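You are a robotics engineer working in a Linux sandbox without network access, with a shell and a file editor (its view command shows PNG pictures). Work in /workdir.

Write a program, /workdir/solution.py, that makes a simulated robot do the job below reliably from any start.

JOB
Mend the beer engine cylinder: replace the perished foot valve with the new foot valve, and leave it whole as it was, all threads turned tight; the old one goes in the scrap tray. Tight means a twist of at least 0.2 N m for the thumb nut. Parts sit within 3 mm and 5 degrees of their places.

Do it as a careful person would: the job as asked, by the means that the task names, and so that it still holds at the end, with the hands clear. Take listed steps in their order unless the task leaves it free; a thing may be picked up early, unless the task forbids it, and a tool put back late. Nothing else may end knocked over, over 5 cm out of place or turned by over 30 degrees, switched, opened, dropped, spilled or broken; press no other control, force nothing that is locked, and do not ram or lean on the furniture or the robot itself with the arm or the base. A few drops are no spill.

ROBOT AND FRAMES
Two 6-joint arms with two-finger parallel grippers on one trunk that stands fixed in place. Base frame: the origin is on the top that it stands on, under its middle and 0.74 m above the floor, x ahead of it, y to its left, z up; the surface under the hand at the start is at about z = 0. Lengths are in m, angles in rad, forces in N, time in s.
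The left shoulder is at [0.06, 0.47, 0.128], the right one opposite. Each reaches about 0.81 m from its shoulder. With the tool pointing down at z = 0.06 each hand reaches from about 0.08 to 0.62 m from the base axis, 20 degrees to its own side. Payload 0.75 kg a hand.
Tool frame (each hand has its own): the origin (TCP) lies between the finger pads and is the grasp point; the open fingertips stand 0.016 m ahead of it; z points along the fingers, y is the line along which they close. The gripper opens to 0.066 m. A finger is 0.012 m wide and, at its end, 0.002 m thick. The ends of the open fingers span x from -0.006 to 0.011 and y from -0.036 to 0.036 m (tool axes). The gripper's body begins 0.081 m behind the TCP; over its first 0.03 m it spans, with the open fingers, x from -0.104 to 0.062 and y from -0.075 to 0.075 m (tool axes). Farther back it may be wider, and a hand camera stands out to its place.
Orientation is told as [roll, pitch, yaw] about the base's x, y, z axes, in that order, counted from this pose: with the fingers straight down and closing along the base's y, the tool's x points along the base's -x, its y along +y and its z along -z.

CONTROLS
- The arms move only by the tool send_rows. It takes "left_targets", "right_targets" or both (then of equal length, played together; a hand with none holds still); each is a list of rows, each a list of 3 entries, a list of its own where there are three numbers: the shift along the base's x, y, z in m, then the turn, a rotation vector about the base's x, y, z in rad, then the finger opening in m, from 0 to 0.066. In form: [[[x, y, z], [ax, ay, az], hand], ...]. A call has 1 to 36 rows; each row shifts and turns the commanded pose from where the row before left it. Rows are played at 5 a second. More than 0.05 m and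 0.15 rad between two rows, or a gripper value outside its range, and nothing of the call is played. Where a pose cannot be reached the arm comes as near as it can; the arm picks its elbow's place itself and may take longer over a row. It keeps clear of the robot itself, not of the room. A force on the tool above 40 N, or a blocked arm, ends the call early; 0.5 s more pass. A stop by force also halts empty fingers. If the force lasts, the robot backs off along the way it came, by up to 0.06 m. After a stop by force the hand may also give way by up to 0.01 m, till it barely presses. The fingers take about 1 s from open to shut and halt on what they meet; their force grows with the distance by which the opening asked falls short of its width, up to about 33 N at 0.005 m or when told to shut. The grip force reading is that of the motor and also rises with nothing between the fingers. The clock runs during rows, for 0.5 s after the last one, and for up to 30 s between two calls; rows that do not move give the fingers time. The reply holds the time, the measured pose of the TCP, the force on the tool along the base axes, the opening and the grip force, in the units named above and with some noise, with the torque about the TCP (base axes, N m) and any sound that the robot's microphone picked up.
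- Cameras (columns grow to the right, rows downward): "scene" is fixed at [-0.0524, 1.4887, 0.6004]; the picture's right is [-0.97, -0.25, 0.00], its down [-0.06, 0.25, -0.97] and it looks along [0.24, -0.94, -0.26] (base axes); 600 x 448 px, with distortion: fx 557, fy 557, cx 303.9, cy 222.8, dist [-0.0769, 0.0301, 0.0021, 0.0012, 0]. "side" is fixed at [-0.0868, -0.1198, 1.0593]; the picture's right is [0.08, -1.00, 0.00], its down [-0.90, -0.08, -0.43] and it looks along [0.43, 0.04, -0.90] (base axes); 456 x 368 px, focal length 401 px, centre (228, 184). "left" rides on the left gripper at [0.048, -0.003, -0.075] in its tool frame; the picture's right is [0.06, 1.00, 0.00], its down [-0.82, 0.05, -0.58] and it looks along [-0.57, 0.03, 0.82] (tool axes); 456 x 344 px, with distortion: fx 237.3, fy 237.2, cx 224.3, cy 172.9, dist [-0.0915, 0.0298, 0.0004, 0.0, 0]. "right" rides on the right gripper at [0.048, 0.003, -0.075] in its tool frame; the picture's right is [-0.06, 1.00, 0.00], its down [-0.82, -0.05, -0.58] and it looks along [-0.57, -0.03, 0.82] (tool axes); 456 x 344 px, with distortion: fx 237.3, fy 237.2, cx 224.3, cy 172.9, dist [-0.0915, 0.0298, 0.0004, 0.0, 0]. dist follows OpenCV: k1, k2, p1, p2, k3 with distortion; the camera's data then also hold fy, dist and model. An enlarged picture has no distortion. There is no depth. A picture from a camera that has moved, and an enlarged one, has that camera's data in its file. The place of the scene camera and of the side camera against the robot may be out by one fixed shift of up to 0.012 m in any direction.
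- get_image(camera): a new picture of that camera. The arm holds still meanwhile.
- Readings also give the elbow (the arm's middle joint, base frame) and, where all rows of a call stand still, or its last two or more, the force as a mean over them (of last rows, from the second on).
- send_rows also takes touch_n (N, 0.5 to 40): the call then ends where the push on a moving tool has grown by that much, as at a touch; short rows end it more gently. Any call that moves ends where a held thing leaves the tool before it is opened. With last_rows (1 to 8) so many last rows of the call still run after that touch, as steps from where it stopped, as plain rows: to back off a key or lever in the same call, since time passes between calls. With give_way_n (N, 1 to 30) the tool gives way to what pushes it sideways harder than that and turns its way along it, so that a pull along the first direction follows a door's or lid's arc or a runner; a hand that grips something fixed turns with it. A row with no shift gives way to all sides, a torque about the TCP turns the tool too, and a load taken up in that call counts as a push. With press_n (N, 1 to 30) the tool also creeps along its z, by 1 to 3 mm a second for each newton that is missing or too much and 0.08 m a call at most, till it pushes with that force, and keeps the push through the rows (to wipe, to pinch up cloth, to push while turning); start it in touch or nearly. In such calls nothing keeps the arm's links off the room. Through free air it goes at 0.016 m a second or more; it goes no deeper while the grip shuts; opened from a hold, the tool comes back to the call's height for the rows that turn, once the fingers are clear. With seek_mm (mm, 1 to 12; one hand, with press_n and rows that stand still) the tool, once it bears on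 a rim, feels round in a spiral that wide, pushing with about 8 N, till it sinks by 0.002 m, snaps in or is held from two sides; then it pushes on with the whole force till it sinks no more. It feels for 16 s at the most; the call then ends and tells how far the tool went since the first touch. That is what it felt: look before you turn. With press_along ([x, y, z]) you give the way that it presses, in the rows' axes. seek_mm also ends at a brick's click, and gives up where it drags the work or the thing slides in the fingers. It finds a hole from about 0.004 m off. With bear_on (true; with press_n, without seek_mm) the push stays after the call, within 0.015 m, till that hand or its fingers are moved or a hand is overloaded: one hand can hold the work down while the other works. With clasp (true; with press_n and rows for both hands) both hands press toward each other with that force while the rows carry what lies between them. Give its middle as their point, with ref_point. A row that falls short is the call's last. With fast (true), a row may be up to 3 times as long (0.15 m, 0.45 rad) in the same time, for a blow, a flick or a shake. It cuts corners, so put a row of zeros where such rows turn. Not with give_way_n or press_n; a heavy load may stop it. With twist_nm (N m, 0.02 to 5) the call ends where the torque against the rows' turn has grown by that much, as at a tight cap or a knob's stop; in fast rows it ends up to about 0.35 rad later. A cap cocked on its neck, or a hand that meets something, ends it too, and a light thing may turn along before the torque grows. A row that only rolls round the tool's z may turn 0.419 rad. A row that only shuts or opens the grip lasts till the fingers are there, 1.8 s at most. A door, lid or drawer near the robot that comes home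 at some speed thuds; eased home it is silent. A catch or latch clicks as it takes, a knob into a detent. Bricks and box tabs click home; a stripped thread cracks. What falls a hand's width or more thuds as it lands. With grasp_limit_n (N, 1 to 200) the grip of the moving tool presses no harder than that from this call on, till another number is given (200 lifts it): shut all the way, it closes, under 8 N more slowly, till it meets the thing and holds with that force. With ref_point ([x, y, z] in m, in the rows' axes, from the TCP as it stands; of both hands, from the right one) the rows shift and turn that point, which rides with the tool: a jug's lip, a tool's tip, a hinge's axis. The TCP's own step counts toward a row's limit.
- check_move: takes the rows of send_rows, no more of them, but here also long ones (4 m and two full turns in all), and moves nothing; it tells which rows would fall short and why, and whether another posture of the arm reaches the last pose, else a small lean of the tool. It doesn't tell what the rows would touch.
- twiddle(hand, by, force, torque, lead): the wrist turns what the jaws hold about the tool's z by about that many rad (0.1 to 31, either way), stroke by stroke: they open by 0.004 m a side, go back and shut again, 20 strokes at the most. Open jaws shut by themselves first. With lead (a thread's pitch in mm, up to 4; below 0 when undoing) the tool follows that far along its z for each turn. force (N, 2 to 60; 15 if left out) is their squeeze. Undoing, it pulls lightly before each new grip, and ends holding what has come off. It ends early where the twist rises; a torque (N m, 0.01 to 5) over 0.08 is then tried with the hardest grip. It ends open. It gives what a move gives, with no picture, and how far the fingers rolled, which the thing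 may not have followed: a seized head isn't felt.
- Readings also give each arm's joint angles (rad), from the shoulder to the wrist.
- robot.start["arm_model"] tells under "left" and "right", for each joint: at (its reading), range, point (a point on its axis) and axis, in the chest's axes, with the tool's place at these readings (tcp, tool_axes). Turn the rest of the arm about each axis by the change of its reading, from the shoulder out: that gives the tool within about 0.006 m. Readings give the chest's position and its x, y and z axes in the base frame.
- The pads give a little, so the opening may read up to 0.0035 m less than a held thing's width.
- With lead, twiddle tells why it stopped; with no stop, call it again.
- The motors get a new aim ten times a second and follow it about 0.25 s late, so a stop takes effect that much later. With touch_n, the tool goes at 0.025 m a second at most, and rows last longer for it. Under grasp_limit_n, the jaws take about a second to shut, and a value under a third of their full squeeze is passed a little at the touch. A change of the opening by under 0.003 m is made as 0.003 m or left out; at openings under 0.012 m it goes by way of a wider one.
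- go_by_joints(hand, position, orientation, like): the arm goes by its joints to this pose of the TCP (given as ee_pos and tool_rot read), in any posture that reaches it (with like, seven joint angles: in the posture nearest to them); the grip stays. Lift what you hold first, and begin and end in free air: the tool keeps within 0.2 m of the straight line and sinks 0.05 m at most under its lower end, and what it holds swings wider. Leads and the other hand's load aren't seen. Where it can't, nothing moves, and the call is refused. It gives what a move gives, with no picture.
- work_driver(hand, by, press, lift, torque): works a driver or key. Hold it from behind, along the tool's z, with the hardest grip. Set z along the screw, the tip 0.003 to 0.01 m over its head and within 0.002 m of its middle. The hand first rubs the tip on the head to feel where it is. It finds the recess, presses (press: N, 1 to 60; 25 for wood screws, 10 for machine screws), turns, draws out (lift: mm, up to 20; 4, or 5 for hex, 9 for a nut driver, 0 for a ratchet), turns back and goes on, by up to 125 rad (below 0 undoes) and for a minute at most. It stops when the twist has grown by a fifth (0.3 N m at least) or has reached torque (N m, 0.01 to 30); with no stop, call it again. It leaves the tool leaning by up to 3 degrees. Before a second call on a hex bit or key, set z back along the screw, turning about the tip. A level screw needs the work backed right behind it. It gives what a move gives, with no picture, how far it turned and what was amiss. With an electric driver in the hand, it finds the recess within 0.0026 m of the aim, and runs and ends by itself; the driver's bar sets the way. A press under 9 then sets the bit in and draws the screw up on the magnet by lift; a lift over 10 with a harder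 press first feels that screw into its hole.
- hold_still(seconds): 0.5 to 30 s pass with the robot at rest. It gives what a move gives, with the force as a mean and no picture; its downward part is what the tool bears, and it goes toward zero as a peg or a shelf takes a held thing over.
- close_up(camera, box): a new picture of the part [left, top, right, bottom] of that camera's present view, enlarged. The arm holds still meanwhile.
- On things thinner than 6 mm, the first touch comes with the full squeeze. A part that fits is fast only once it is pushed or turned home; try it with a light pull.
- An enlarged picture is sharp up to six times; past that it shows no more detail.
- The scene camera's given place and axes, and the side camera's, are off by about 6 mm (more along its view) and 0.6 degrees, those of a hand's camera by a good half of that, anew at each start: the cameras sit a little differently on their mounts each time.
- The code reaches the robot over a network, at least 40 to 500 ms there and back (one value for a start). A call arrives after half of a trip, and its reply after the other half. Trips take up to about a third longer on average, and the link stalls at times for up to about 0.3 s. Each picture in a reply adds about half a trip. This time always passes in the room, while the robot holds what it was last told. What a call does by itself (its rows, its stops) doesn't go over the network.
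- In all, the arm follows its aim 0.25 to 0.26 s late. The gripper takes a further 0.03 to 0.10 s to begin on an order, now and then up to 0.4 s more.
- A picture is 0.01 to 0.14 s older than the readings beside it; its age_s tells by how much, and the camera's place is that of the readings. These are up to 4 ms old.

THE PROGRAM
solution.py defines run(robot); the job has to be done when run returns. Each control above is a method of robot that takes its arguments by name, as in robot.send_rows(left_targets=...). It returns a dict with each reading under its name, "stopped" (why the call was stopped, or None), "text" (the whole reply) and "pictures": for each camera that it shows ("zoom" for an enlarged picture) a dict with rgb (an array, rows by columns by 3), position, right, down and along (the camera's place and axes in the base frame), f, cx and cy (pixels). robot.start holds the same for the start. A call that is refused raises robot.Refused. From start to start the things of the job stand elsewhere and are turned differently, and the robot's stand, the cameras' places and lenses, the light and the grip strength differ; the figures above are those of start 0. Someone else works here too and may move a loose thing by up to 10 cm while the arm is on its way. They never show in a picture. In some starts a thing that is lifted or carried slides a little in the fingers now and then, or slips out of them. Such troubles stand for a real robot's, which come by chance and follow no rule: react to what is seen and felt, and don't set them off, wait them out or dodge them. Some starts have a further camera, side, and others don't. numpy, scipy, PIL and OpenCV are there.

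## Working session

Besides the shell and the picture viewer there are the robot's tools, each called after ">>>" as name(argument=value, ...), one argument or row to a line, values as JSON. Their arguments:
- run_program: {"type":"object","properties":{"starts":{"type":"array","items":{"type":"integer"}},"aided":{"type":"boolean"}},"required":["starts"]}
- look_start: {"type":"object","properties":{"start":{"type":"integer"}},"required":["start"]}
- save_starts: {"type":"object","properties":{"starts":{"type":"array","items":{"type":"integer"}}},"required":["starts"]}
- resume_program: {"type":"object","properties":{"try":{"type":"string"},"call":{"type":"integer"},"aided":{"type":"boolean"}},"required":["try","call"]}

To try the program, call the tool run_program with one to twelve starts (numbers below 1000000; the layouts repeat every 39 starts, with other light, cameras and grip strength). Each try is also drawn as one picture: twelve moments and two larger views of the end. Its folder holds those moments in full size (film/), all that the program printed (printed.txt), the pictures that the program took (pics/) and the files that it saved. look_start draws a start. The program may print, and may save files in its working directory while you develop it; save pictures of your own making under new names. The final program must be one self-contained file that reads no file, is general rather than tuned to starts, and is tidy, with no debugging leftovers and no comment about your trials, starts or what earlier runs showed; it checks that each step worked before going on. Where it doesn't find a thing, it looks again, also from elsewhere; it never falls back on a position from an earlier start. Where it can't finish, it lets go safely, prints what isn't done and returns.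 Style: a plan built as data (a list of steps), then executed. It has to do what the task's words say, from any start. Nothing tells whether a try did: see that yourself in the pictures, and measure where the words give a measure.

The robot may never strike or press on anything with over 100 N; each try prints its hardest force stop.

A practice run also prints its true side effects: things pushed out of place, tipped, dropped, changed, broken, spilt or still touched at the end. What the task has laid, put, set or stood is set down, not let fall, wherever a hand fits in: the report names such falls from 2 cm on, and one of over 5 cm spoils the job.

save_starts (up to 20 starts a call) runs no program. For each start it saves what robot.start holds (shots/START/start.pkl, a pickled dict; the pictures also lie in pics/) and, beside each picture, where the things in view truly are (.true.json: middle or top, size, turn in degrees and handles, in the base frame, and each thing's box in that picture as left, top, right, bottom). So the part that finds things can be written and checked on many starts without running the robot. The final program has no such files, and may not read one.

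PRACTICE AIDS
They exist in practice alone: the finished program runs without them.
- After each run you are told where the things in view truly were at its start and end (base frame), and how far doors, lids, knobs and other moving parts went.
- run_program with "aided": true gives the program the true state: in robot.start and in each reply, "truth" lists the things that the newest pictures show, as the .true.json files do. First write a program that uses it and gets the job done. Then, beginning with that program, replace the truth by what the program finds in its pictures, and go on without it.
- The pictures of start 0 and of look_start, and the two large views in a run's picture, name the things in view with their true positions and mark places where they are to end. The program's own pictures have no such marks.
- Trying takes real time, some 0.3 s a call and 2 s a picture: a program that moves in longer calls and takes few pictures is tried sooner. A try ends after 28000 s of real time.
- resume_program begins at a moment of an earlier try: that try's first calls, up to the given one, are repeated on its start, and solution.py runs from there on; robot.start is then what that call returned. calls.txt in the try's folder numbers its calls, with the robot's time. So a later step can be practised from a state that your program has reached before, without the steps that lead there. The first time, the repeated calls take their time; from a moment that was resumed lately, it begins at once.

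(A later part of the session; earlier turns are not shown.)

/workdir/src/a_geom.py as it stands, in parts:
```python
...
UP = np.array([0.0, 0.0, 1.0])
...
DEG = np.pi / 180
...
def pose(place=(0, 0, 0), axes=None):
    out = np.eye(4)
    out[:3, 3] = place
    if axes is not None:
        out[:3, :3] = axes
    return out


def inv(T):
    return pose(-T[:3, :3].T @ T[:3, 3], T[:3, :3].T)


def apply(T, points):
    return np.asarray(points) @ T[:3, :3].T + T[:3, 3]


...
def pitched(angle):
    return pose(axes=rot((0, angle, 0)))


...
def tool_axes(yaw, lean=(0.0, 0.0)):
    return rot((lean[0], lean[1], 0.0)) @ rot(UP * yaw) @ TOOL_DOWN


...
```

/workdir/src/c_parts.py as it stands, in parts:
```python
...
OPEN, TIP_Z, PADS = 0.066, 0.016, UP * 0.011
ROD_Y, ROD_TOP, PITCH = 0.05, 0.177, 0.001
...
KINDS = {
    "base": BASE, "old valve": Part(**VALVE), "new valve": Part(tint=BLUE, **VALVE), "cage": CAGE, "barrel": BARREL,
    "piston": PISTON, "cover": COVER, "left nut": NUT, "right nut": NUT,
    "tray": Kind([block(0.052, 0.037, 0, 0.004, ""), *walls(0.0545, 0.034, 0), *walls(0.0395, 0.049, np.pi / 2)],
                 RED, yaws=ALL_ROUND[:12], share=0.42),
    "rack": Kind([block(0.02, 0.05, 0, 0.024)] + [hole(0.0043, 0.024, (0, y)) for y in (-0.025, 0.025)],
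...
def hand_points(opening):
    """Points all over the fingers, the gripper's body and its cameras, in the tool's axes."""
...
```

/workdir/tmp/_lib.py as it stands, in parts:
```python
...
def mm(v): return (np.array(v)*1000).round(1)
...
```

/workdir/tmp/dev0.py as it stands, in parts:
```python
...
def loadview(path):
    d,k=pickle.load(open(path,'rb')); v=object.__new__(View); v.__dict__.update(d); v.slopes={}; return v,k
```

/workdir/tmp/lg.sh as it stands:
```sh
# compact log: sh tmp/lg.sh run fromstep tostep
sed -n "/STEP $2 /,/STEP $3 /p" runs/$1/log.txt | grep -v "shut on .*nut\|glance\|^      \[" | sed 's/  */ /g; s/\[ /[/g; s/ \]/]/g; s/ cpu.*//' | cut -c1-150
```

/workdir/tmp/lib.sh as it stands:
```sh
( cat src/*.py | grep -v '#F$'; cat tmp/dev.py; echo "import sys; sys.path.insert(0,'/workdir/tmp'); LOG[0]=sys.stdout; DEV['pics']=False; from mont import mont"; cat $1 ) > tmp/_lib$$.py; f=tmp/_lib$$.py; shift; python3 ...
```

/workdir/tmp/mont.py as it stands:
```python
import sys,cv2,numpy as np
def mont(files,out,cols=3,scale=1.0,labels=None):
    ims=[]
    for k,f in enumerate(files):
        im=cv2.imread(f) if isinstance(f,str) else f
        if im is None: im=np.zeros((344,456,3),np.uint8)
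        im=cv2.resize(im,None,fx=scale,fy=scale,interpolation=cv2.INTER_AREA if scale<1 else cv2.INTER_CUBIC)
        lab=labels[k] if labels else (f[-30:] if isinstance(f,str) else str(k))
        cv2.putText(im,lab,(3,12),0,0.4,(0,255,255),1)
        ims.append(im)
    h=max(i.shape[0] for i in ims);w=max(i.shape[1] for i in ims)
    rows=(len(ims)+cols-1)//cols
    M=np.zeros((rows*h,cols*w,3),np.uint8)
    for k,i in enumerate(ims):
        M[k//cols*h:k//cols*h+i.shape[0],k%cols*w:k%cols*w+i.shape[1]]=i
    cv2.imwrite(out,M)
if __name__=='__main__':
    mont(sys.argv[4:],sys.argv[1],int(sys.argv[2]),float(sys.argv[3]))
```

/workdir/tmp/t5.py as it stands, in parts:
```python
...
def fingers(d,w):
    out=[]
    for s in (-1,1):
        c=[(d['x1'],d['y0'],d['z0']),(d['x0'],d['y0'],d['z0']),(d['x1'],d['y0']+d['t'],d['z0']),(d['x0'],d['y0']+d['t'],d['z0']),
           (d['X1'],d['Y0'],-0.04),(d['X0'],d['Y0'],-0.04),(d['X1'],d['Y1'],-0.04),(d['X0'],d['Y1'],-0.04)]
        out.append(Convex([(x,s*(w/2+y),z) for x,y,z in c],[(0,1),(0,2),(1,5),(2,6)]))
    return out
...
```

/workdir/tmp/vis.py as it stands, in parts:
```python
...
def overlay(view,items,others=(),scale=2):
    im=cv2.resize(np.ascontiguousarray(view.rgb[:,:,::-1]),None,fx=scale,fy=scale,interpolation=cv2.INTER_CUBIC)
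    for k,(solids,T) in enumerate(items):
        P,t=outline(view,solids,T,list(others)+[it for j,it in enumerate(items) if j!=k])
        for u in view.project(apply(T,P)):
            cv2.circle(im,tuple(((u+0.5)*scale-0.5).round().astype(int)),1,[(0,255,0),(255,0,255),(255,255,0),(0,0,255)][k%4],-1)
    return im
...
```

```bash
cd /workdir && sh tmp/lg.sh 027_start1 8 16
```

```text
STEP 8 put the perished valve in the scrap tray t=461 call 310
 choose room 0.028 yaw -49.0 lean [-3.4 -3.] at [0.5 -0.6 58.1]
 choose room 0.028 yaw -49.0 lean [-3.4 -3.] at [0.5 -0.6 58.1]
 [063_sight] share 0.80 n 363 d [0.1 0.1 -0.2] [-0. -0. 0.] 
 [064_old_valve] share 0.79 n 200 d [-0.1 -0.1 0.1] [0.2 -0. 0.] at [-0.1 -0.1 18.1] tilt 0.2 yaw 0.0
 grip at t=474 off [-0.2 0.2 -0.3] [-0.1 0.1 0.2] F [0.2, -0.1, 0.7] Tz -0.06 o 30.5 q5 0.14
 shut on old valve: 9.5
 [065_tray] share 0.43 n 304 d [12.9 -7. 0.] [-0. 0. 0.2] at [121.6 -161.2 0.] tilt 0.0 yaw 59.0
 choose room 0.02 yaw -44.0 lean [-2.9 -2.9] at [121.4 -161. 43.]
 [066_held] share 0.56 n 222 d [-1.3 0.6 -1.8] [-0.9 -2.1 1.5] at [1.3 0.6 37.1] tilt 177.8 yaw 132.9
 lowered t=488 off [-0.9 0.8 0.9] [-0. 0.3 0.2] F [-1.0, 0.1, 11.0] Tz -0.03 o 9.7 q5 0.19
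 bears t=488 off [-0.9 0.7 0.9] [-0.1 0.2 0.2] F [-1.4, -1.1, 9.7] Tz -0.01 o 9.7 q5 0.19
 [067_tray] share 0.56 n 430 d [7.5 -4.6 0.] [-0. -0. -0.2] at [129. -165.8 0.] tilt 0.0 yaw 58.7
STEP 9 fit the new valve t=494 call 338
 choose room 0.028 yaw 11.7 lean [0.9 -4.4] at [83.5 282.3 40.6]
 choose room 0.028 yaw 11.7 lean [0.9 -4.4] at [83.5 282.3 40.6]
 [068_new_valve] share 0.67 n 416 d [-0.6 0.5 -0.2] [0.1 0.3 -0.] at [82.1 282.6 0.3] tilt 0.3 yaw 60.7
 grip at t=505 off [-0.2 -0.4 -0.8] [-0.2 0. 0.3] F [2.8, 1.3, 0.1] Tz -0.06 o 30.7 q5 -0.01
 shut on new valve: 9.2
 choose room 0.028 yaw -48.7 lean [-3.5 -2.8] at [0.2 -0.2 57.7]
 [069_held] share 0.46 n 226 d [-0.2 -0.1 -1.2] [0.3 -0.6 -0.1] at [3.2 -0.1 38.3] tilt 176.2 yaw 131.1
 [070_held] share 0.48 n 216 d [-0.7 -0.1 1.4] [-0.2 0.1 0.2] at [2.5 -0.2 39.7] tilt 176.1 yaw 131.3
 [071_sight] share 0.77 n 251 d [0.3 0.2 0.4] [-0.1 0.1 -0.] 
 gate 0.034 try 0 t=528 off [0.3 0. 0.7] [-0.1 -0.3 -0.1] F [4.1, -4.8, -0.5] Tz -0.14 o 9.2 q5 0.14
 in? t=529 off [-1.1 -0.4 -6.5] [-0.2 0.3 0.3] F [0.8, -1.2, 1.9] Tz -0.03 o 9.2 q5 0.14
 lowered t=531 off [0.4 0.1 -0.2] [-0.1 -0.2 0.] F [0.0, -0.7, 2.7] Tz -0.04 o 9.2 q5 0.14
 bears t=532 off [0.4 0.1 -0.2] [-0.1 -0.2 0.] F [-0.7, 0.0, 7.2] Tz -0.05 o 9.2 q5 0.14
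 [072_sight] share 0.80 n 409 d [0. -0. -0.1] [0. 0.1 0.] 
 [073_new_valve] share 0.84 n 201 d [0.1 0.8 0.4] [0.3 0.2 0.] at [0.6 0.8 18.2] tilt 0.2 yaw 0.0
STEP 10 put back the valve cage t=538 call 374
 choose room 0.028 yaw -18.9 lean [-1.5 -4.3] at [68.8 144.2 32.4]
 choose room 0.028 yaw -18.9 lean [-1.5 -4.3] at [68.8 144.2 32.4]
 [074_cage] share 0.62 n 678 d [-0.6 0.5 -0.1] [0.1 0.2 0.] at [67.6 144.9 0.2] tilt 0.2 yaw 30.1
 grip at t=548 off [0.1 -0.2 0.7] [-0.1 -0.1 -0.] F [0.9, -0.5, -1.4] Tz 0.01 o 57.3 q5 0.04
 shut on cage: 37.7
 choose room 0.028 yaw -49.1 lean [-4.1 -3.5] at [1.9 -2.2 68.4]
 [075_held] share 0.64 n 552 d [-1. 0.1 -0.] [-0.3 -0.3 0.1] at [5.2 0.1 33.9] tilt 174.9 yaw 130.9
 [076_held] share 0.61 n 567 d [0. 0.1 -0.1] [-0.1 0.1 0.] at [5.2 0.2 33.8] tilt 174.8 yaw 130.9
 [077_sight] share 0.78 n 195 d [0.2 0.1 0.5] [-0.1 0. -0.] 
 gate 0.052 try 0 t=567 off [-0.1 -0.4 1.6] [-0.2 -0.1 0.] F [-0.1, 0.2, -1.6] Tz -0.04 o 37.7 q5 0.13
 in? t=569 off [1.8 -1.7 -8.] [-0.3 -0.1 0.] F [-0.1, -1.2, 1.1] Tz 0.0 o 37.7 q5 0.12
 gate 0.038 try 0 t=576 off [0.4 0.4 1.2] [-0.2 -0.3 0.1] F [0.9, 0.2, -0.7] Tz -0.01 o 37.7 q5 0.13
 in? t=578 off [0.1 -0.7 -6.5] [-0.1 -0.2 0.1] F [-3.2, 5.2, 13.5] Tz -0.05 o 37.7 q5 0.13
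 lowered t=579 off [0. -0.6 1.4] [-0.1 -0.2 0.1] F [-3.8, 6.0, 16.7] Tz 0.13 o 37.7 q5 0.13
 bears t=580 off [-0.1 -0.6 1.4] [-0.2 -0.2 0.1] F [-4.2, 7.2, 16.8] Tz 0.07 o 37.7 q5 0.13
 [078_sight] share 0.83 n 388 d [0. -0.1 -0.] [0. 0. 0.] 
 [079_cage] share 0.69 n 650 d [0.7 -0.1 -1.2] [0.1 0.1 0.] at [0.6 -0.8 34.2] tilt 0.1 yaw 0.1
STEP 11 put back the barrel t=585 call 418
 choose room 0.028 yaw -60.2 lean [0. -0.] at [-75.9 -131.6 110.8]
 choose room 0.028 yaw -60.2 lean [0. -0.] at [-75.9 -131.6 110.8]
 [080_barrel] share 0.60 n 245 d [0.9 0.9 0.2] [0.1 0. 0.] at [-76.1 -129. -1.] tilt 0.1 yaw 29.8
 grip at t=599 off [-0.2 -0.2 -1.4] [-0.1 -0.2 0.1] F [0.0, -1.5, -0.2] Tz -0.01 o 65.7 q5 0.29
 shut on barrel: 55.2
 choose room 0.028 yaw -89.9 lean [0.1 -0.1] at [-0. -1.7 150.5]
 [081_held] share 0.64 n 208 d [-0.8 -0.1 0.2] [0.1 -0.5 0.] at [0.7 -0.2 110.7] tilt 179.4 yaw 90.1
 [082_held] share 0.66 n 208 d [-0. -0. 0.] [0. 0. 0.] at [0.7 -0.3 110.7] tilt 179.4 yaw 90.1
 [083_sight] share 0.79 n 111 d [-0.3 0.1 0.] [-0.1 -0. -0.1] 
 gate 0.045 try 0 t=619 off [0.2 -0.6 0.5] [0. 0.2 0.2] F [0.4, -0.2, -4.1] Tz -0.01 o 55.2 q5 -0.59
 in? t=621 off [3.6 -2.5 -4.3] [-0.5 -0.4 0.1] F [0.5, -0.7, -3.1] Tz 0.01 o 55.2 q5 -0.59
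 in? t=622 off [3.4 -2.5 -4.9] [-0.6 -0.4 0.1] F [-0.4, -0.5, 1.5] Tz -0.06 o 55.2 q5 -0.59
 [084_held] share 0.67 n 208 d [1.1 -0.2 -0.1] [0.1 0.6 0.] at [1.8 -0.4 110.6] tilt 179.7 yaw 90.1
 [085_sight] share 0.79 n 109 d [-0.2 -0.2 0.1] [-0. -0. -0.] 
 gate 0.045 try 1 t=631 off [-0.6 0.5 1.] [-0.1 -0.1 0.] F [-1.3, 0.4, -4.7] Tz 0.01 o 55.2 q5 -0.59
 in? t=633 off [2.5 -3.6 -5.1] [-0.4 -0.3 0.1] F [0.9, 1.4, -0.5] Tz 0.02 o 55.2 q5 -0.59
 in? t=634 off [2.4 -4.1 -5.1] [-0.5 -0.3 0.1] F [-0.5, -0.7, 5.6] Tz 0.01 o 55.2 q5 -0.59
 gate 0.045 try 2 t=643 off [-0.3 -0. 0.6] [-0. -0.1 0.] F [0.1, 0.1, -5.1] Tz 0.0 o 55.0 q5 -0.59
 in? t=644 off [-0.2 -4.4 -4.5] [-0.9 -0.2 -0.] F [-1.1, -1.0, 0.7] Tz 0.06 o 55.0 q5 -0.59
 in? t=645 off [-0.3 -6.1 -4.9] [-1.1 -0.2 0.1] F [-1.7, -0.5, 3.6] Tz 0.07 o 54.9 q5 -0.59
 gate 0.045 try 3 t=652 off [-0. -0.4 -0.1] [0.2 0. 0.3] F [0.8, -0.5, -5.3] Tz 0.04 o 54.7 q5 -0.58
 in? t=653 off [1.3 -3.5 -4.3] [-0.5 -0.3 0.2] F [0.4, -0.7, -2.1] Tz -0.01 o 54.7 q5 -0.58
 in? t=654 off [0.8 -5.4 -4.9] [-0.8 -0.2 -0.] F [-1.8, -1.0, 5.7] Tz 0.09 o 54.7 q5 -0.59
 gate 0.045 try 4 t=662 off [0. 0.2 1.9] [0. 0.2 0.] F [-0.3, 0.3, -4.2] Tz -0.01 o 54.7 q5 -0.59
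 in? t=664 off [1.7 -2.7 -5.] [-0.8 -0.3 0.2] F [0.7, -0.8, 1.8] Tz -0.02 o 54.7 q5 -0.59
 in? t=665 off [1.6 -3.7 -5.1] [-1.1 -0.3 0.2] F [0.8, -1.5, 6.9] Tz -0.04 o 54.7 q5 -0.59
 gate 0.045 try 5 t=674 off [0.9 -0.6 0.1] [-0.3 -0.2 0.] F [0.3, -0.4, -4.1] Tz -0.01 o 54.7 q5 -0.59
 in? t=675 off [-1.1 -0.9 -9.3] [-0.2 0.2 0.2] F [0.4, -0.3, -2.8] Tz 0.01 o 54.7 q5 -0.59
 lowered t=676 off [0.3 0.6 -0.5] [0.2 0. -0.1] F [-1.0, 1.2, -4.9] Tz 0.04 o 54.7 q5 -0.59
 bears t=677 off [0.6 0.5 -0.5] [0.2 -0.1 -0.1] F [-1.3, 0.7, -3.7] Tz 0.06 o 54.7 q5 -0.59
 [086_sight] share 0.77 n 125 d [0. -0.1 -0.1] [-0. -0. -0.1] 
 [087_barrel] share 0.60 n 238 d [-0.6 0.1 -0.6] [-0.2 0.2 0.] at [0.1 1. 38.9] tilt 0.1 yaw -0.1
STEP 12 put back the piston t=679 call 516
 choose room 0.028 yaw -74.9 lean [0. -0.] at [-172.4 -121.4 137.6]
 choose room 0.028 yaw -74.9 lean [0. -0.] at [-172.4 -121.4 137.6]
 [088_piston] share 0.74 n 253 d [0.1 0.1 -0.3] [-0.1 0. 0.] at [-172.8 -119.4 -0.7] tilt 0.1 yaw 15.1
 grip at t=692 off [-1.1 -1.2 1.8] [-0.5 0.6 0.2] F [-0.8, -1.5, 0.3] Tz 0.03 o 27.7 q5 0.29
 shut on piston: 9.0
 choose room 0.028 yaw -90.0 lean [-0.2 0.7] at [0.1 -2.4 200.1]
 [089_held] share 0.72 n 201 d [-0.2 -0.5 -0.1] [0.2 0.1 -0.] at [2.6 1.1 140.] tilt 179.4 yaw 90.0
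 [090_held] share 0.69 n 202 d [0. -0.1 -0.1] [0.1 -0. 0.] at [2.6 1. 139.9] tilt 179.5 yaw 90.0
 [091_sight] share 0.73 n 194 d [0.3 -0.4 0.3] [-0. 0.1 0.1] 
 gate 0.155 try 0 t=708 off [-0.4 -0.3 -0.9] [-0.1 -0.1 0.1] F [-2.0, 0.3, -2.9] Tz 0.06 o 9.0 q5 -0.60
 in? t=709 off [2.3 -4.3 -5.] [-0.7 -0.3 -0.5] F [2.3, -2.8, 0.4] Tz 0.06 o 9.0 q5 -0.61
 in? t=710 off [1.9 -3.7 -5.7] [-0.8 -0.3 -0.5] F [1.1, -1.7, 1.5] Tz 0.04 o 9.0 q5 -0.61
 [092_held] share 0.69 n 201 d [0.2 -0.4 -0.] [0.2 0.1 -0.] at [2.8 0.6 139.8] tilt 179.5 yaw 90.0
 [093_sight] share 0.75 n 239 d [0.6 -0.3 -0.3] [-0. 0.1 0.] 
 gate 0.155 try 1 t=720 off [-0.7 -2.3 1.3] [-0.1 0.3 -0.2] F [-0.3, -0.6, -1.2] Tz 0.01 o 9.0 q5 -0.61
 in? t=721 off [0.3 0.5 -9.1] [0. -0.1 -0.2] F [1.0, -2.2, 1.0] Tz -0.02 o 9.0 q5 -0.61
 lowered t=726 off [-1. 0.8 2.1] [-0.3 -0.1 0.] F [0.6, 0.1, 0.2] Tz -0.04 o 9.0 q5 -0.60
 lowered t=726 off [-1.1 0.8 0.7] [-0.3 -0.1 0.] F [-0.1, 0.0, -0.2] Tz 0.0 o 9.0 q5 -0.60
 lowered t=727 off [-0.6 0.3 -0.7] [-0.4 -0.1 0.] F [0.4, -0.8, 5.4] Tz 0.0 o 9.0 q5 -0.60
 bears t=728 off [-0.4 0.1 -0.8] [-0.4 -0.2 0.] F [0.5, 0.7, 4.1] Tz -0.02 o 9.0 q5 -0.60
 [094_sight] share 0.77 n 142 d [0.1 -0.1 -0.] [-0. -0. -0.] 
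 [095_piston] share 0.80 n 109 d [-0. 1.4 -1.1] [0.5 0.1 0.] at [-0.1 0.7 58.1] tilt 0.1 yaw 0.0
STEP 13 put back the cover t=731 call 568
 choose room 0.028 yaw -29.9 lean [0. -0.] at [-85.8 -232.5 23.5]
 choose room 0.028 yaw -29.9 lean [0. -0.] at [-85.8 -232.5 23.5]
 [096_cover] share 0.16 n 295 d [-2.8 -4.3 -0.7] [0.1 0.2 -0.5] at [-90.3 -235.8 -0.2] tilt 0.3 yaw 59.6
 find cover
 [097_cover] share 0.15 n 364 d [14.8 -14.9 13.6] [-0.3 0.1 -0.] at [-72.7 -246.4 13.6] tilt 0.3 yaw 60.0
 [098_cover] share 0.89 n 401 d [1.4 1.6 -0.5] [0.4 -0.3 0.1] at [-91.1 -321.9 -0.5] tilt 0.5 yaw 60.1
 choose room 0.028 yaw -29.9 lean [0. -0.] at [-89.4 -322.9 22.5]
 [100_cover] share 0.83 n 296 d [-0.2 0.8 0.4] [-0.1 -0.1 0.1] at [-91.3 -321.1 -0.1] tilt 0.1 yaw 60.2
 grip at t=758 off [0.4 -0. 0.] [0.1 0.4 0.2] F [0.0, 2.5, 0.3] Tz -0.04 o 65.9 q5 0.92
 shut on cover: 57.7
 choose room 0.028 yaw -89.5 lean [0.6 -0.] at [0. -1.8 172.]
 [101_held] share 0.84 n 281 d [-0.6 -0. 0.7] [0.1 -0.3 0.1] at [0.9 -0. 23.7] tilt 179.1 yaw 90.5
 [102_held] share 0.82 n 281 d [0. -0. 0.] [0.1 -0. 0.] at [1. -0. 23.7] tilt 179.1 yaw 90.5
 [103_sight] share 0.00 n 0 d [0. 0. 0.] [0. 0. 0.] 
 gate 0.212 try 0 t=771 off [0.2 -0.1 0.5] [-0.3 -0.1 -0.1] F [-0.6, 0.1, -0.5] Tz -0.04 o 57.7 q5 -0.58
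 in? t=772 off [0.9 0.7 -8.1] [-0.1 -0.2 -0.] F [1.3, 0.2, 0.6] Tz -0.04 o 57.7 q5 -0.58
 gate 0.171 try 0 t=780 off [1.6 -0.9 0.5] [-0.3 -0.6 0.] F [1.0, -3.0, -1.1] Tz 0.01 o 57.7 q5 -0.58
 in? t=782 off [1.1 -2. -3.7] [-0.6 -0.5 -0.4] F [-2.0, -1.0, 4.2] Tz 0.16 o 57.7 q5 -0.58
 in? t=782 off [-0.8 -0.9 -9.7] [-0.2 0.1 -0.3] F [-0.4, -0.7, -0.2] Tz 0.03 o 57.7 q5 -0.58
 gate 0.155 try 0 t=789 off [-0.1 -0.2 0.9] [-0.2 -0.2 0.2] F [1.3, -5.3, -3.4] Tz 0.01 o 57.7 q5 -0.57
 in? t=791 off [0.4 -0.2 -4.9] [0.1 -0.2 -0.2] F [-1.3, -4.4, 0.3] Tz 0.06 o 57.7 q5 -0.58
 in? t=792 off [0.5 -0.4 -6.7] [0.1 -0.2 -0.2] F [-1.2, -3.1, 0.9] Tz 0.06 o 57.7 q5 -0.58
 lowered t=792 off [0.4 -0.5 -0.1] [-0. -0.2 -0.2] F [-0.1, -4.9, 2.6] Tz 0.05 o 57.7 q5 -0.58
 bears t=793 off [0.4 -0.5 -0.1] [-0. -0.2 -0.2] F [0.3, -4.4, 5.2] Tz 0.03 o 57.7 q5 -0.58
 [104_sight] share 0.00 n 0 d [0. 0. 0.] [0. 0. 0.] 
 [105_cover] share 0.83 n 263 d [0.4 0.5 -0.1] [-0.1 0.3 0.2] at [0.8 0. 148.7] tilt 0.1 yaw 0.0
STEP 14 screw the left nut tight t=797 call 626
 choose room 0.028 yaw -75.2 lean [0. -0.] at [139.9 -32.5 21.1]
 choose room 0.028 yaw -75.2 lean [0. -0.] at [139.9 -32.5 21.1]
 [106_left_nut] share 0.58 n 273 d [-0.5 -0.7 -1.1] [-0.5 0.1 0.] at [139.4 -33.2 -0.9] tilt 0.5 yaw 14.8
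 grip at t=810 off [-0.2 -0.3 -1.1] [-0.6 0.3 0.5] F [-1.7, 0.9, -0.1] Tz -0.05 o 42.0 q5 -0.61
 [107_held] share 0.53 n 209 d [-0.5 0.1 0.2] [0.3 1.1 -0.] at [-0.6 0.1 20.1] tilt 178.5 yaw 90.5
 [108_held] share 0.54 n 212 d [0. -0. -0.1] [-0.2 -0. 0.] at [-0.5 0.1 20.] tilt 178.5 yaw 90.5
 [109_sight] share 0.00 n 0 d [0. 0. 0.] [0. 0. 0.] 
 gate 0.177 try 0 t=825 off [0.3 0. -1.3] [0.1 0.3 -0.1] F [0.2, -1.2, 0.0] Tz 0.0 o 22.7 q5 2.78
 in? t=826 off [0.9 -0.7 -4.2] [-0.3 -0. 0.7] F [-2.1, -1.0, 7.7] Tz -0.03 o 22.7 q5 2.79
 in? t=827 off [0.7 -0.6 -4.5] [-0.6 -0.2 0.7] F [-2.5, 0.6, 9.2] Tz 0.03 o 22.7 q5 2.79
 [110_held] share 0.54 n 212 d [-0.1 0. -0.1] [-0.1 -0.7 0.] at [-0.7 0.2 19.9] tilt 179.1 yaw 90.5
 [111_sight] share 0.00 n 0 d [0. 0. 0.] [0. 0. 0.] 
 gate 0.177 try 1 t=837 off [0.4 -0.1 2.1] [-0.6 -0.1 0.3] F [0.2, -1.0, -0.5] Tz -0.05 o 22.7 q5 2.78
 in? t=838 off [1.9 -0.6 -3.1] [-0.3 -0.4 0.4] F [-1.4, 1.6, 12.8] Tz -0.02 o 22.7 q5 2.79
 in? t=839 off [2.6 -1.8 -4.] [-0.7 -0.7 0.4] F [-1.8, 1.0, 13.7] Tz 0.05 o 22.8 q5 2.79
 gate 0.177 try 2 t=849 off [-0.3 0.4 -2.] [0.3 0.1 0.3] F [-0.2, 0.2, -0.3] Tz 0.0 o 22.7 q5 2.78
 in? t=850 off [-0.9 -1.5 -7.7] [-0.4 0.2 -0.3] F [0.0, -0.4, 0.6] Tz -0.01 o 22.7 q5 2.77
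 lowered t=851 off [0.3 -1.1 0.7] [-0.4 0.2 -0.3] F [-1.3, -0.6, 3.3] Tz 0.02 o 22.7 q5 2.77
 lowered t=852 off [0.5 -1. -0.4] [-0.3 0.3 -0.3] F [-2.4, 0.3, 7.1] Tz -0.03 o 22.7 q5 2.77
 bears t=852 off [0.5 -1. -0.4] [-0.3 0.3 -0.3] F [-3.6, 1.1, 10.2] Tz -0.01 o 22.7 q5 2.77
 stroke t=856 off [0.9 -1. -2.7] [0.7 -0.8 -0.] F [-2.2, 2.3, 10.4] Tz 0.03 o 22.7 q5 -2.81
 stroke t=867 off [0.4 -0.8 1.2] [-0.2 -0.3 -0.] F [1.3, -1.6, -2.6] Tz 0.06 o 22.8 q5 -2.81
 stroke t=878 off [0.6 -0.8 -2.2] [0.1 -0.2 -0.] F [0.6, -1.8, 3.8] Tz 0.03 o 22.7 q5 -2.79
 stroke t=889 off [0.1 -0.7 -0.3] [-0.2 -0.5 0.] F [0.9, -0.3, 4.0] Tz 0.08 o 22.8 q5 -2.81
 stroke t=901 off [-0.2 -0.5 -1.] [0.1 0. 0.] F [0.7, -1.9, 0.9] Tz 0.06 o 22.8 q5 -2.81
 stroke t=917 off [0.2 -0.6 -2.1] [-0.1 0.2 -0.] F [0.8, -1.1, -0.8] Tz 0.06 o 22.8 q5 -2.79
 stroke t=934 off [0.2 -0.4 -2.3] [-0. 0.3 -0.] F [0.4, -2.0, 0.4] Tz 0.08 o 22.8 q5 -2.82
 stroke t=954 off [0.1 -0.8 -1.5] [0.1 -0.1 -0.] F [0.0, -2.2, -0.7] Tz 0.04 o 22.8 q5 -2.79
 stroke t=973 off [-0.3 -0.3 -2.6] [-0. 0.3 -0.] F [0.9, -3.7, 1.3] Tz 0.08 o 22.7 q5 -2.81
 STOP stopped in row 32 (left hand): the torque grew by the amount asked; the commanded pose is now the measured one
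TROUBLE the arm was stopped (stopped in row 32 (left hand): the torque grew by the amount asked; the commanded pose is now the measured one) t 988.8 c
 STOP stopped in row 3 (left hand): the held thing left the tool; the commanded pose is now the measured one
TROUBLE the arm was stopped (stopped in row 3 (left hand): the held thing left the tool; the commanded pose is now the measured one) t 990.0 call 746 
 choose room 0.028 yaw -90.0 lean [0. -0.] at [0.4 50.3 219.9]
 choose room 0.028 yaw -90.0 lean [0. -0.] at [0.4 50.3 219.9]
 [112_sight] share 0.64 n 178 d [0.1 -0.4 0.3] [-0. 0. -0.] 
 [113_left_nut] share 0.18 n 269 d [1.6 5.7 -4.9] [0.6 0.5 -0.] at [2. 56. 194.] tilt 0.8 yaw -0.0
 find left nut
 [114_left_nut] share 0.00 n 0 d [0. 0. 0.] [0. 0. 0.] at [0.4 50.3 0.] tilt 0.0 yaw -0.0
 [115_left_nut] share 0.27 n 68 d [-5.8 -20.1 8.1] [0.3 -0.7 0.] at [52.6 10.2 8.1] tilt 0.7 yaw 0.0
 [116_left_nut] share 0.23 n 101 d [-3.9 9.5 -3.] [-0. 0.3 0.1] at [54.4 60.8 -3.] tilt 0.3 yaw 0.1
 [117_left_nut] share 0.28 n 92 d [-18.3 -0.3 -4.] [0.6 -0.2 0.3] at [34.1 69.1 -4.] tilt 0.7 yaw 0.3
 [119_left_nut] share 0.00 n 0 d [0. 0. 0.] [0. 0. 0.] at [0.4 50.3 0.] tilt 0.0 yaw 0.0
 [120_left_nut] share 0.23 n 92 d [19.2 4.9 2.6] [-0.1 1. -0.3] at [89.5 89.2 2.6] tilt 1.0 yaw -0.3
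 [121_left_nut] share 0.21 n 124 d [-1.7 0.2 2.2] [0.1 0.2 0.] at [-24.3 87.5 2.2] tilt 0.2 yaw 0.0
 [122_left_nut] share 0.24 n 122 d [11.5 -12.2 3.] [0.3 -0.2 -0.2] at [-35.1 78.1 3.] tilt 0.3 yaw -0.2
 [124_left_nut] share 0.00 n 0 d [0. 0. 0.] [0. 0. 0.] at [0.4 50.3 0.] tilt 0.0 yaw 0.0
 [125_left_nut] share 0.27 n 106 d [-14.4 -7.1 11.1] [-0.3 0.4 0.2] at [44. 20.2 11.1] tilt 0.5 yaw 0.2
 [126_left_nut] share 0.31 n 140 d [2. 10.1 -1.3] [0.2 0.9 -0.] at [57.4 70.4 -1.3] tilt 0.9 yaw -0.0
 [127_left_nut] share 0.42 n 61 d [-13.6 13. -4.] [-0.2 2.1 0.2] at [32.7 55.4 -4.] tilt 2.1 yaw 0.2
 [129_left_nut] share 0.00 n 0 d [0. 0. 0.] [0. 0. 0.] at [0.4 50.3 0.] tilt 0.0 yaw -0.0
 [130_left_nut] share 0.12 n 111 d [0.1 -0.4 -1.7] [-0.1 0.1 -0.] at [103.5 71.9 -1.7] tilt 0.2 yaw -0.0
 [131_left_nut] share 0.14 n 112 d [1. -0.1 -1.1] [0.1 0.1 -0.] at [110.4 36.2 -1.1] tilt 0.1 yaw -0.0
 [132_left_nut] share 0.11 n 107 d [0.1 1.7 -1.4] [0.1 -0. 0.] at [109.4 95. -1.4] tilt 0.1 yaw 0.0
 [134_left_nut] share 0.00 n 0 d [0. 0. 0.] [0. 0. 0.] at [0.4 50.3 -0.] tilt 0.0 yaw 0.0
 [135_left_nut] share 0.21 n 128 d [1.5 1.1 9.4] [-0.2 -0.3 -0.] at [59.8 19.4 9.4] tilt 0.4 yaw -0.0
 [136_left_nut] share 0.23 n 126 d [4.1 -5.4 -5.2] [-0. -0.4 -0.1] at [62.4 -35.1 -5.2] tilt 0.4 yaw -0.1
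 [137_left_nut] share 0.25 n 134 d [3.7 -0. 5.6] [-0.1 0. -0.1] at [59.1 39.3 5.6] tilt 0.1 yaw -0.1
 [139_left_nut] share 0.00 n 0 d [0. 0. 0.] [0. 0. 0.] at [0.4 50.3 -0.] tilt 0.0 yaw -0.0
 [140_left_nut] share 0.22 n 117 d [-0.8 -0.1 1.6] [-0.2 0.2 0.] at [54.5 57.2 1.6] tilt 0.3 yaw 0.0
 [141_left_nut] share 0.20 n 96 d [-17.4 -8.8 -3.2] [0.2 0. 0.2] at [47. 66.6 -3.2] tilt 0.2 yaw 0.2
 [142_left_nut] share 0.13 n 131 d [-0.7 -0.1 4.] [0.1 -0. 0.] at [75.7 96.2 4.] tilt 0.1 yaw 0.0
 [144_left_nut] share 0.26 n 76 d [2.2 -2.1 -0.5] [-0.3 0.2 -0.] at [431.2 342.9 -0.5] tilt 0.4 yaw -0.0
 [145_left_nut] share 0.25 n 92 d [-11.9 -0.2 -5.3] [0. 0.1 0.2] at [210.1 383.8 -5.3] tilt 0.1 yaw 0.2
 [146_left_nut] share 0.38 n 80 d [-0.2 0.2 1.2] [-0.3 -0.5 0.] at [428.8 168.2 1.2] tilt 0.5 yaw 0.0
 [148_left_nut] share 0.28 n 83 d [-4. 4.5 -3.5] [-0.8 -0.2 0.1] at [89. -316.5 -3.5] tilt 0.9 yaw 0.1
 [149_left_nut] share 0.31 n 85 d [-1.2 5.4 -0.5] [-0.6 0.3 0.] at [1.8 -312.6 -0.5] tilt 0.6 yaw 0.0
 [150_left_nut] share 0.29 n 80 d [14.9 5.9 0.] [-0.5 0.1 -0.2] at [86.9 -312.1 0.] tilt 0.5 yaw -0.2
 [152_left_nut] share 0.25 n 62 d [4. -20.3 1.] [0.1 -0.5 -0.1] at [430. 210.7 1.] tilt 0.5 yaw -0.1
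 [153_left_nut] share 0.31 n 60 d [5.8 21.4 -11.] [-0.4 0. -0.] at [263.8 -332.6 -11.] tilt 0.4 yaw -0.0
 [154_left_nut] share 0.22 n 74 d [14.2 -16.8 9.5] [0.2 0.2 -0.2] at [-6.8 -283.8 9.5] tilt 0.3 yaw -0.2
 [156_left_nut] share 0.27 n 94 d [-1.1 4.9 4.2] [-1.3 0. 0.] at [1.9 -316.1 4.2] tilt 1.3 yaw 0.0
 [157_left_nut] share 0.25 n 99 d [-0.7 1.2 1.2] [0.1 -0.2 0.] at [89.3 -316.8 1.2] tilt 0.2 yaw 0.0
 [158_left_nut] share 0.24 n 96 d [20. 2.6 2.8] [0.2 -0.1 -0.3] at [89. -315.4 2.8] tilt 0.2 yaw -0.3
 [160_left_nut] share 0.30 n 77 d [-2.5 -2.5 0.1] [-0. -0.1 0.] at [-2.5 -323.5 0.1] tilt 0.1 yaw 0.0
 [161_left_nut] share 0.32 n 71 d [9.7 -2.1 -0.2] [1. 0.3 -0.1] at [33.7 -383.1 -0.2] tilt 1.1 yaw -0.1
 [162_left_nut] share 0.22 n 113 d [-5.2 -0.8 -1.3] [-0. -0.3 0.1] at [-77.2 -30.8 -1.3] tilt 0.3 yaw 0.1
 [164_left_nut] share 0.21 n 72 d [3.1 -10.8 -3.4] [-0.1 0.2 -0.1] at [429.1 301.2 -3.4] tilt 0.2 yaw -0.1
 [165_left_nut] share 0.32 n 88 d [14. 3.6 -0.6] [-0. 0.1 -0.2] at [155. 381.6 -0.6] tilt 0.1 yaw -0.2
 [166_left_nut] share 0.33 n 78 d [-8.8 -4.6 6.4] [-0.1 -0.2 0.1] at [-92.8 373.4 6.4] tilt 0.2 yaw 0.1
 [168_left_nut] share 0.26 n 84 d [1. 1.2 -0.8] [-0.3 -0. -0.] at [-17. 382.2 -0.8] tilt 0.3 yaw -0.0
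 [169_left_nut] share 0.31 n 79 d [4.5 0.9 2.] [0.3 0.7 -0.1] at [148.5 378.9 2.] tilt 0.8 yaw -0.1
 [170_left_nut] share 0.12 n 65 d [6.7 6. -1.8] [-0.3 -0.2 -0.1] at [-275.3 318. -1.8] tilt 0.4 yaw -0.1
 [172_left_nut] share 0.25 n 53 d [-1.4 1.8 -1.5] [-0. -0.3 0.] at [427.6 199.8 -1.5] tilt 0.3 yaw 0.0
 [173_left_nut] share 0.22 n 51 d [-3. 1.8 -2.4] [-0. -0.1 0.] at [447. 196.8 -2.4] tilt 0.1 yaw 0.0
 [174_left_nut] share 0.23 n 45 d [-5.1 -9.1 -6.5] [0.1 0. 0.1] at [405.9 182.9 -6.5] tilt 0.1 yaw 0.1
 [176_left_nut] share 0.30 n 59 d [-20.3 -16.9 -10.5] [0.3 0. 0.3] at [249.7 -340.9 -10.5] tilt 0.3 yaw 0.3
 [177_left_nut] share 0.30 n 54 d [-9.2 -16.1 -3.7] [0.1 0.5 0.1] at [239.8 -337.1 -3.7] tilt 0.5 yaw 0.1
 [178_left_nut] share 0.17 n 72 d [-1.9 7.9 -2.5] [-0.3 -0.2 0.] at [289.1 -316.1 -2.5] tilt 0.4 yaw 0.0
 [180_left_nut] share 0.30 n 55 d [24.3 -0.2 0.8] [-0.8 0. -0.3] at [78.3 377.8 0.8] tilt 0.8 yaw -0.3
 [181_left_nut] share 0.20 n 66 d [-0.8 0.1 -0.3] [-0.1 -0.1 0.] at [428.2 312.1 -0.3] tilt 0.1 yaw 0.0
 [182_left_nut] share 0.40 n 21 d [9.2 -17.8 -8.1] [-0.1 -0.1 -0.2] at [36.2 246.2 -8.1] tilt 0.1 yaw -0.2
 [184_left_nut] share 0.32 n 51 d [-14.7 -14.1 -8.] [0.1 0.2 0.2] at [240.3 -335.1 -8.] tilt 0.2 yaw 0.2
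 [185_left_nut] share 0.17 n 58 d [-6.1 -17.4 -1.3] [-0.1 -0. 0.1] at [281.9 -341.4 -1.3] tilt 0.1 yaw 0.1
 [186_left_nut] share 0.20 n 85 d [0.6 1.2 -1.4] [0.1 0.3 -0.] at [57.6 -25.8 -1.4] tilt 0.4 yaw -0.0
 via [-51.7 -79.3 197.]
 [188_left_nut] share 0.42 n 67 d [1.9 -0.7 -1.9] [-0.4 0.1 -0.] at [112.9 -372.7 -1.9] tilt 0.4 yaw -0.0
TROUBLE the hand has no room at the left nut t 1088.8 call 847 at [-269.9 -58.9 243.1] ['screw:1627', 'fetch:1505', 'take:1433']
TROUBLE the hand has no room at the left nut t 1088.8 call 847 at [-269.9 -58.9 243.1] ['screw:1627', 'fetch:1504', 'stand_up:1492']
```

```bash
cd /workdir && sed -n '425,432p;744,747p' runs/027_start1/calls.txt | cut -c1-400; ls runs/027_start1 | grep -v "jpg\|pkl" | tr '\n' ' '; python3 tmp/mont.py tmp/m.png 3 1 runs/027_start0/07[6789]*.jpg runs/027_start0/08[13]*.jpg; du -sh runs
```

```text
425 593.5 s send_rows
426 594.5 s send_rows
427 595.3 s send_rows
428 596.2 s send_rows
429 597.0 s send_rows
430 597.9 s send_rows
431 598.7 s send_rows
432 600.4 s send_rows
744 979.4 s send_rows
745 988.8 s send_rows
746 990.0 s send_rows
747 991.7 s send_rows
S01.state S02.state S03.state S04.state S05.state S06.state S07.state S08.state S09.state S10.state S11.state S12.state S13.state S14.state calls.txt film film.png log.txt pics printed.txt solution.py 664M	runs
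```

View /workdir/tmp/m.png

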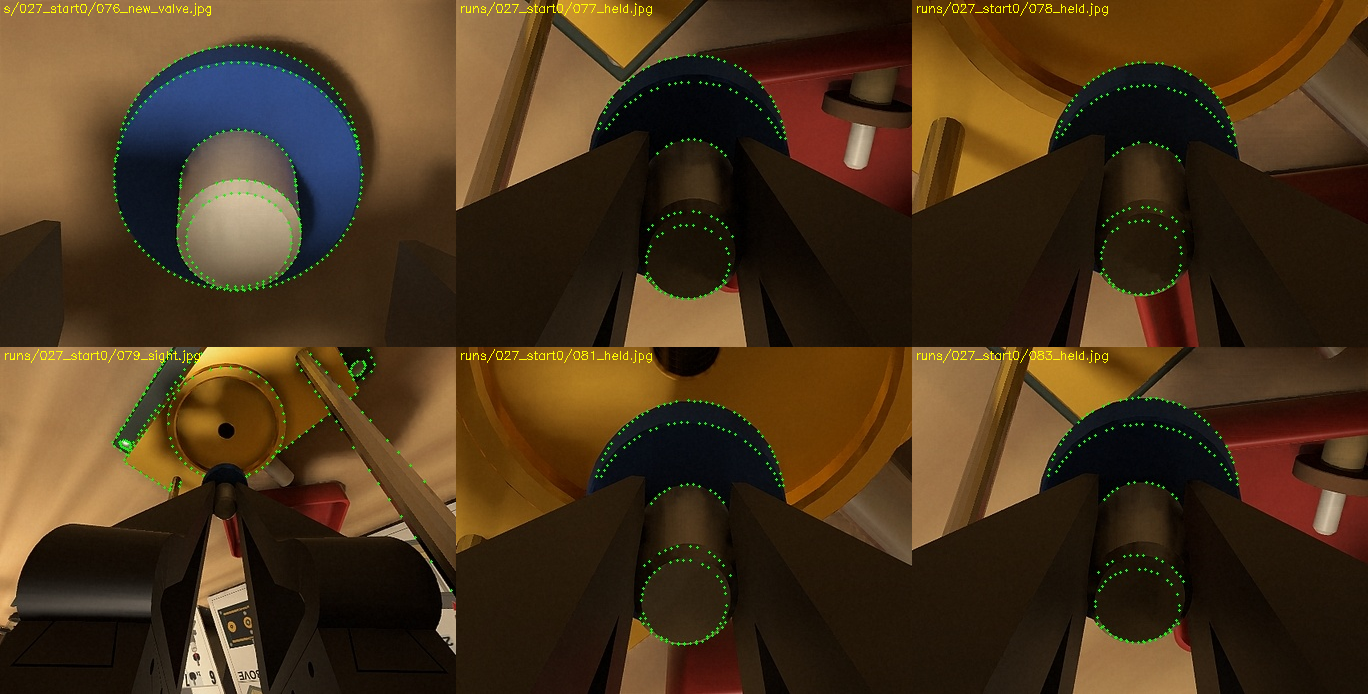

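View /workdir/runs/027_start0/film.png

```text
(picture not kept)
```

```bash
cd /workdir && cat > tmp/t22.py <<'E'
ims=[]
for p in sys.argv[1:]:
    v,k=loadview(p); g=((v.rgb/255.)**0.45*1.8).clip(0,1)*255
    v.rgb=g.astype(np.uint8); part=KINDS[k['held']]
    others=[(fingers(k['opening'],0.0007),inv(k['mount']))]
    a=np.ascontiguousarray(v.rgb[:,:,::-1]); b=overlay(v,[(part.solids,inv(k['mount'])@part.hold)],others)
    ims.append(np.vstack([a,b]))
cv2.imwrite('tmp/m.png',np.hstack(ims))
part=KINDS['new valve']; P=hand_points(0.01)
for z in (0.018,0.038):
  for lean in (-2,0,2,4.5,7,9,11,13):
    tool=pose(UP*(z+part.tip),tool_axes(part.yaw*DEG))@pitched(-lean*DEG)@pose((-0.002,0,-TIP_Z))
    Q=apply(tool,P); out=[]
    for y in(-ROD_Y,ROD_Y):
        d=np.hypot(np.hypot(Q[:,0],Q[:,1]-y).clip(0.003,None)-0.003,(Q[:,2]-ROD_TOP).clip(0,None)); out.append((mm(d.min()),mm(P[d.argmin()])))
    print(z,lean,out)
E
sh tmp/lib.sh tmp/t22.py runs/027_start0/077*.pkl runs/027_start0/080*.pkl runs/027_start1/069*.pkl
```

```text
0.018 -2 [(np.float64(0.0), array([ -32.2,  -34.1, -110. ])), (np.float64(13.8), array([ 44.,  16., -90.]))]
0.018 0 [(np.float64(0.2), array([-32.6, -32.2, -85.5])), (np.float64(12.4), array([ 24.5,  30.9, -55.2]))]
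0.018 2 [(np.float64(3.5), array([-32.9, -31.1, -81. ])), (np.float64(9.4), array([  28. ,   22.6, -117.9]))]
0.018 4.5 [(np.float64(5.8), array([ -44.8,  -24. , -100. ])), (np.float64(5.0), array([  23.8,   27. , -117.9]))]
0.018 7 [(np.float64(5.8), array([ -52.2,  -24. , -110. ])), (np.float64(2.1), array([  18.9,   30.7, -117.9]))]
0.018 9 [(np.float64(5.8), array([ -55.9,  -24. , -105.8])), (np.float64(0.0), array([  18.9,   30.7, -117.9]))]
0.018 11 [(np.float64(5.8), array([ -59.6,  -24. , -105. ])), (np.float64(0.0), array([  13.4,   33.4, -117.9]))]
0.018 13 [(np.float64(5.8), array([ -63.3,  -24. , -100. ])), (np.float64(0.0), array([   7.6,   35.2, -123.8]))]
0.038 -2 [(np.float64(0.0), array([-32.7, -31.9, -96.6])), (np.float64(13.8), array([ 44.,  16., -90.]))]
0.038 0 [(np.float64(0.2), array([-32.6, -32.2, -85.5])), (np.float64(12.4), array([ 24.5,  30.9, -55.2]))]
0.038 2 [(np.float64(3.5), array([-32.9, -31.1, -81. ])), (np.float64(9.4), array([ 24.5,  30.8, -69.5]))]
0.038 4.5 [(np.float64(7.2), array([ -44.8,  -24. , -100. ])), (np.float64(5.8), array([ 24.5,  30.8, -69.5]))]
0.038 7 [(np.float64(9.0), array([ -52.2,  -24. , -100. ])), (np.float64(2.4), array([ 24.5,  30.8, -69.5]))]
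0.038 9 [(np.float64(10.1), array([ -52.2,  -24. , -100. ])), (np.float64(0.0), array([ 24.5,  30.8, -69.5]))]
0.038 11 [(np.float64(11.8), array([ -55.9,  -24. , -100. ])), (np.float64(0.0), array([  18.9,   30.7, -100. ]))]
0.038 13 [(np.float64(13.6), array([ -59.6,  -24. , -100. ])), (np.float64(0.0), array([  13.4,   33.4, -100. ]))]
```

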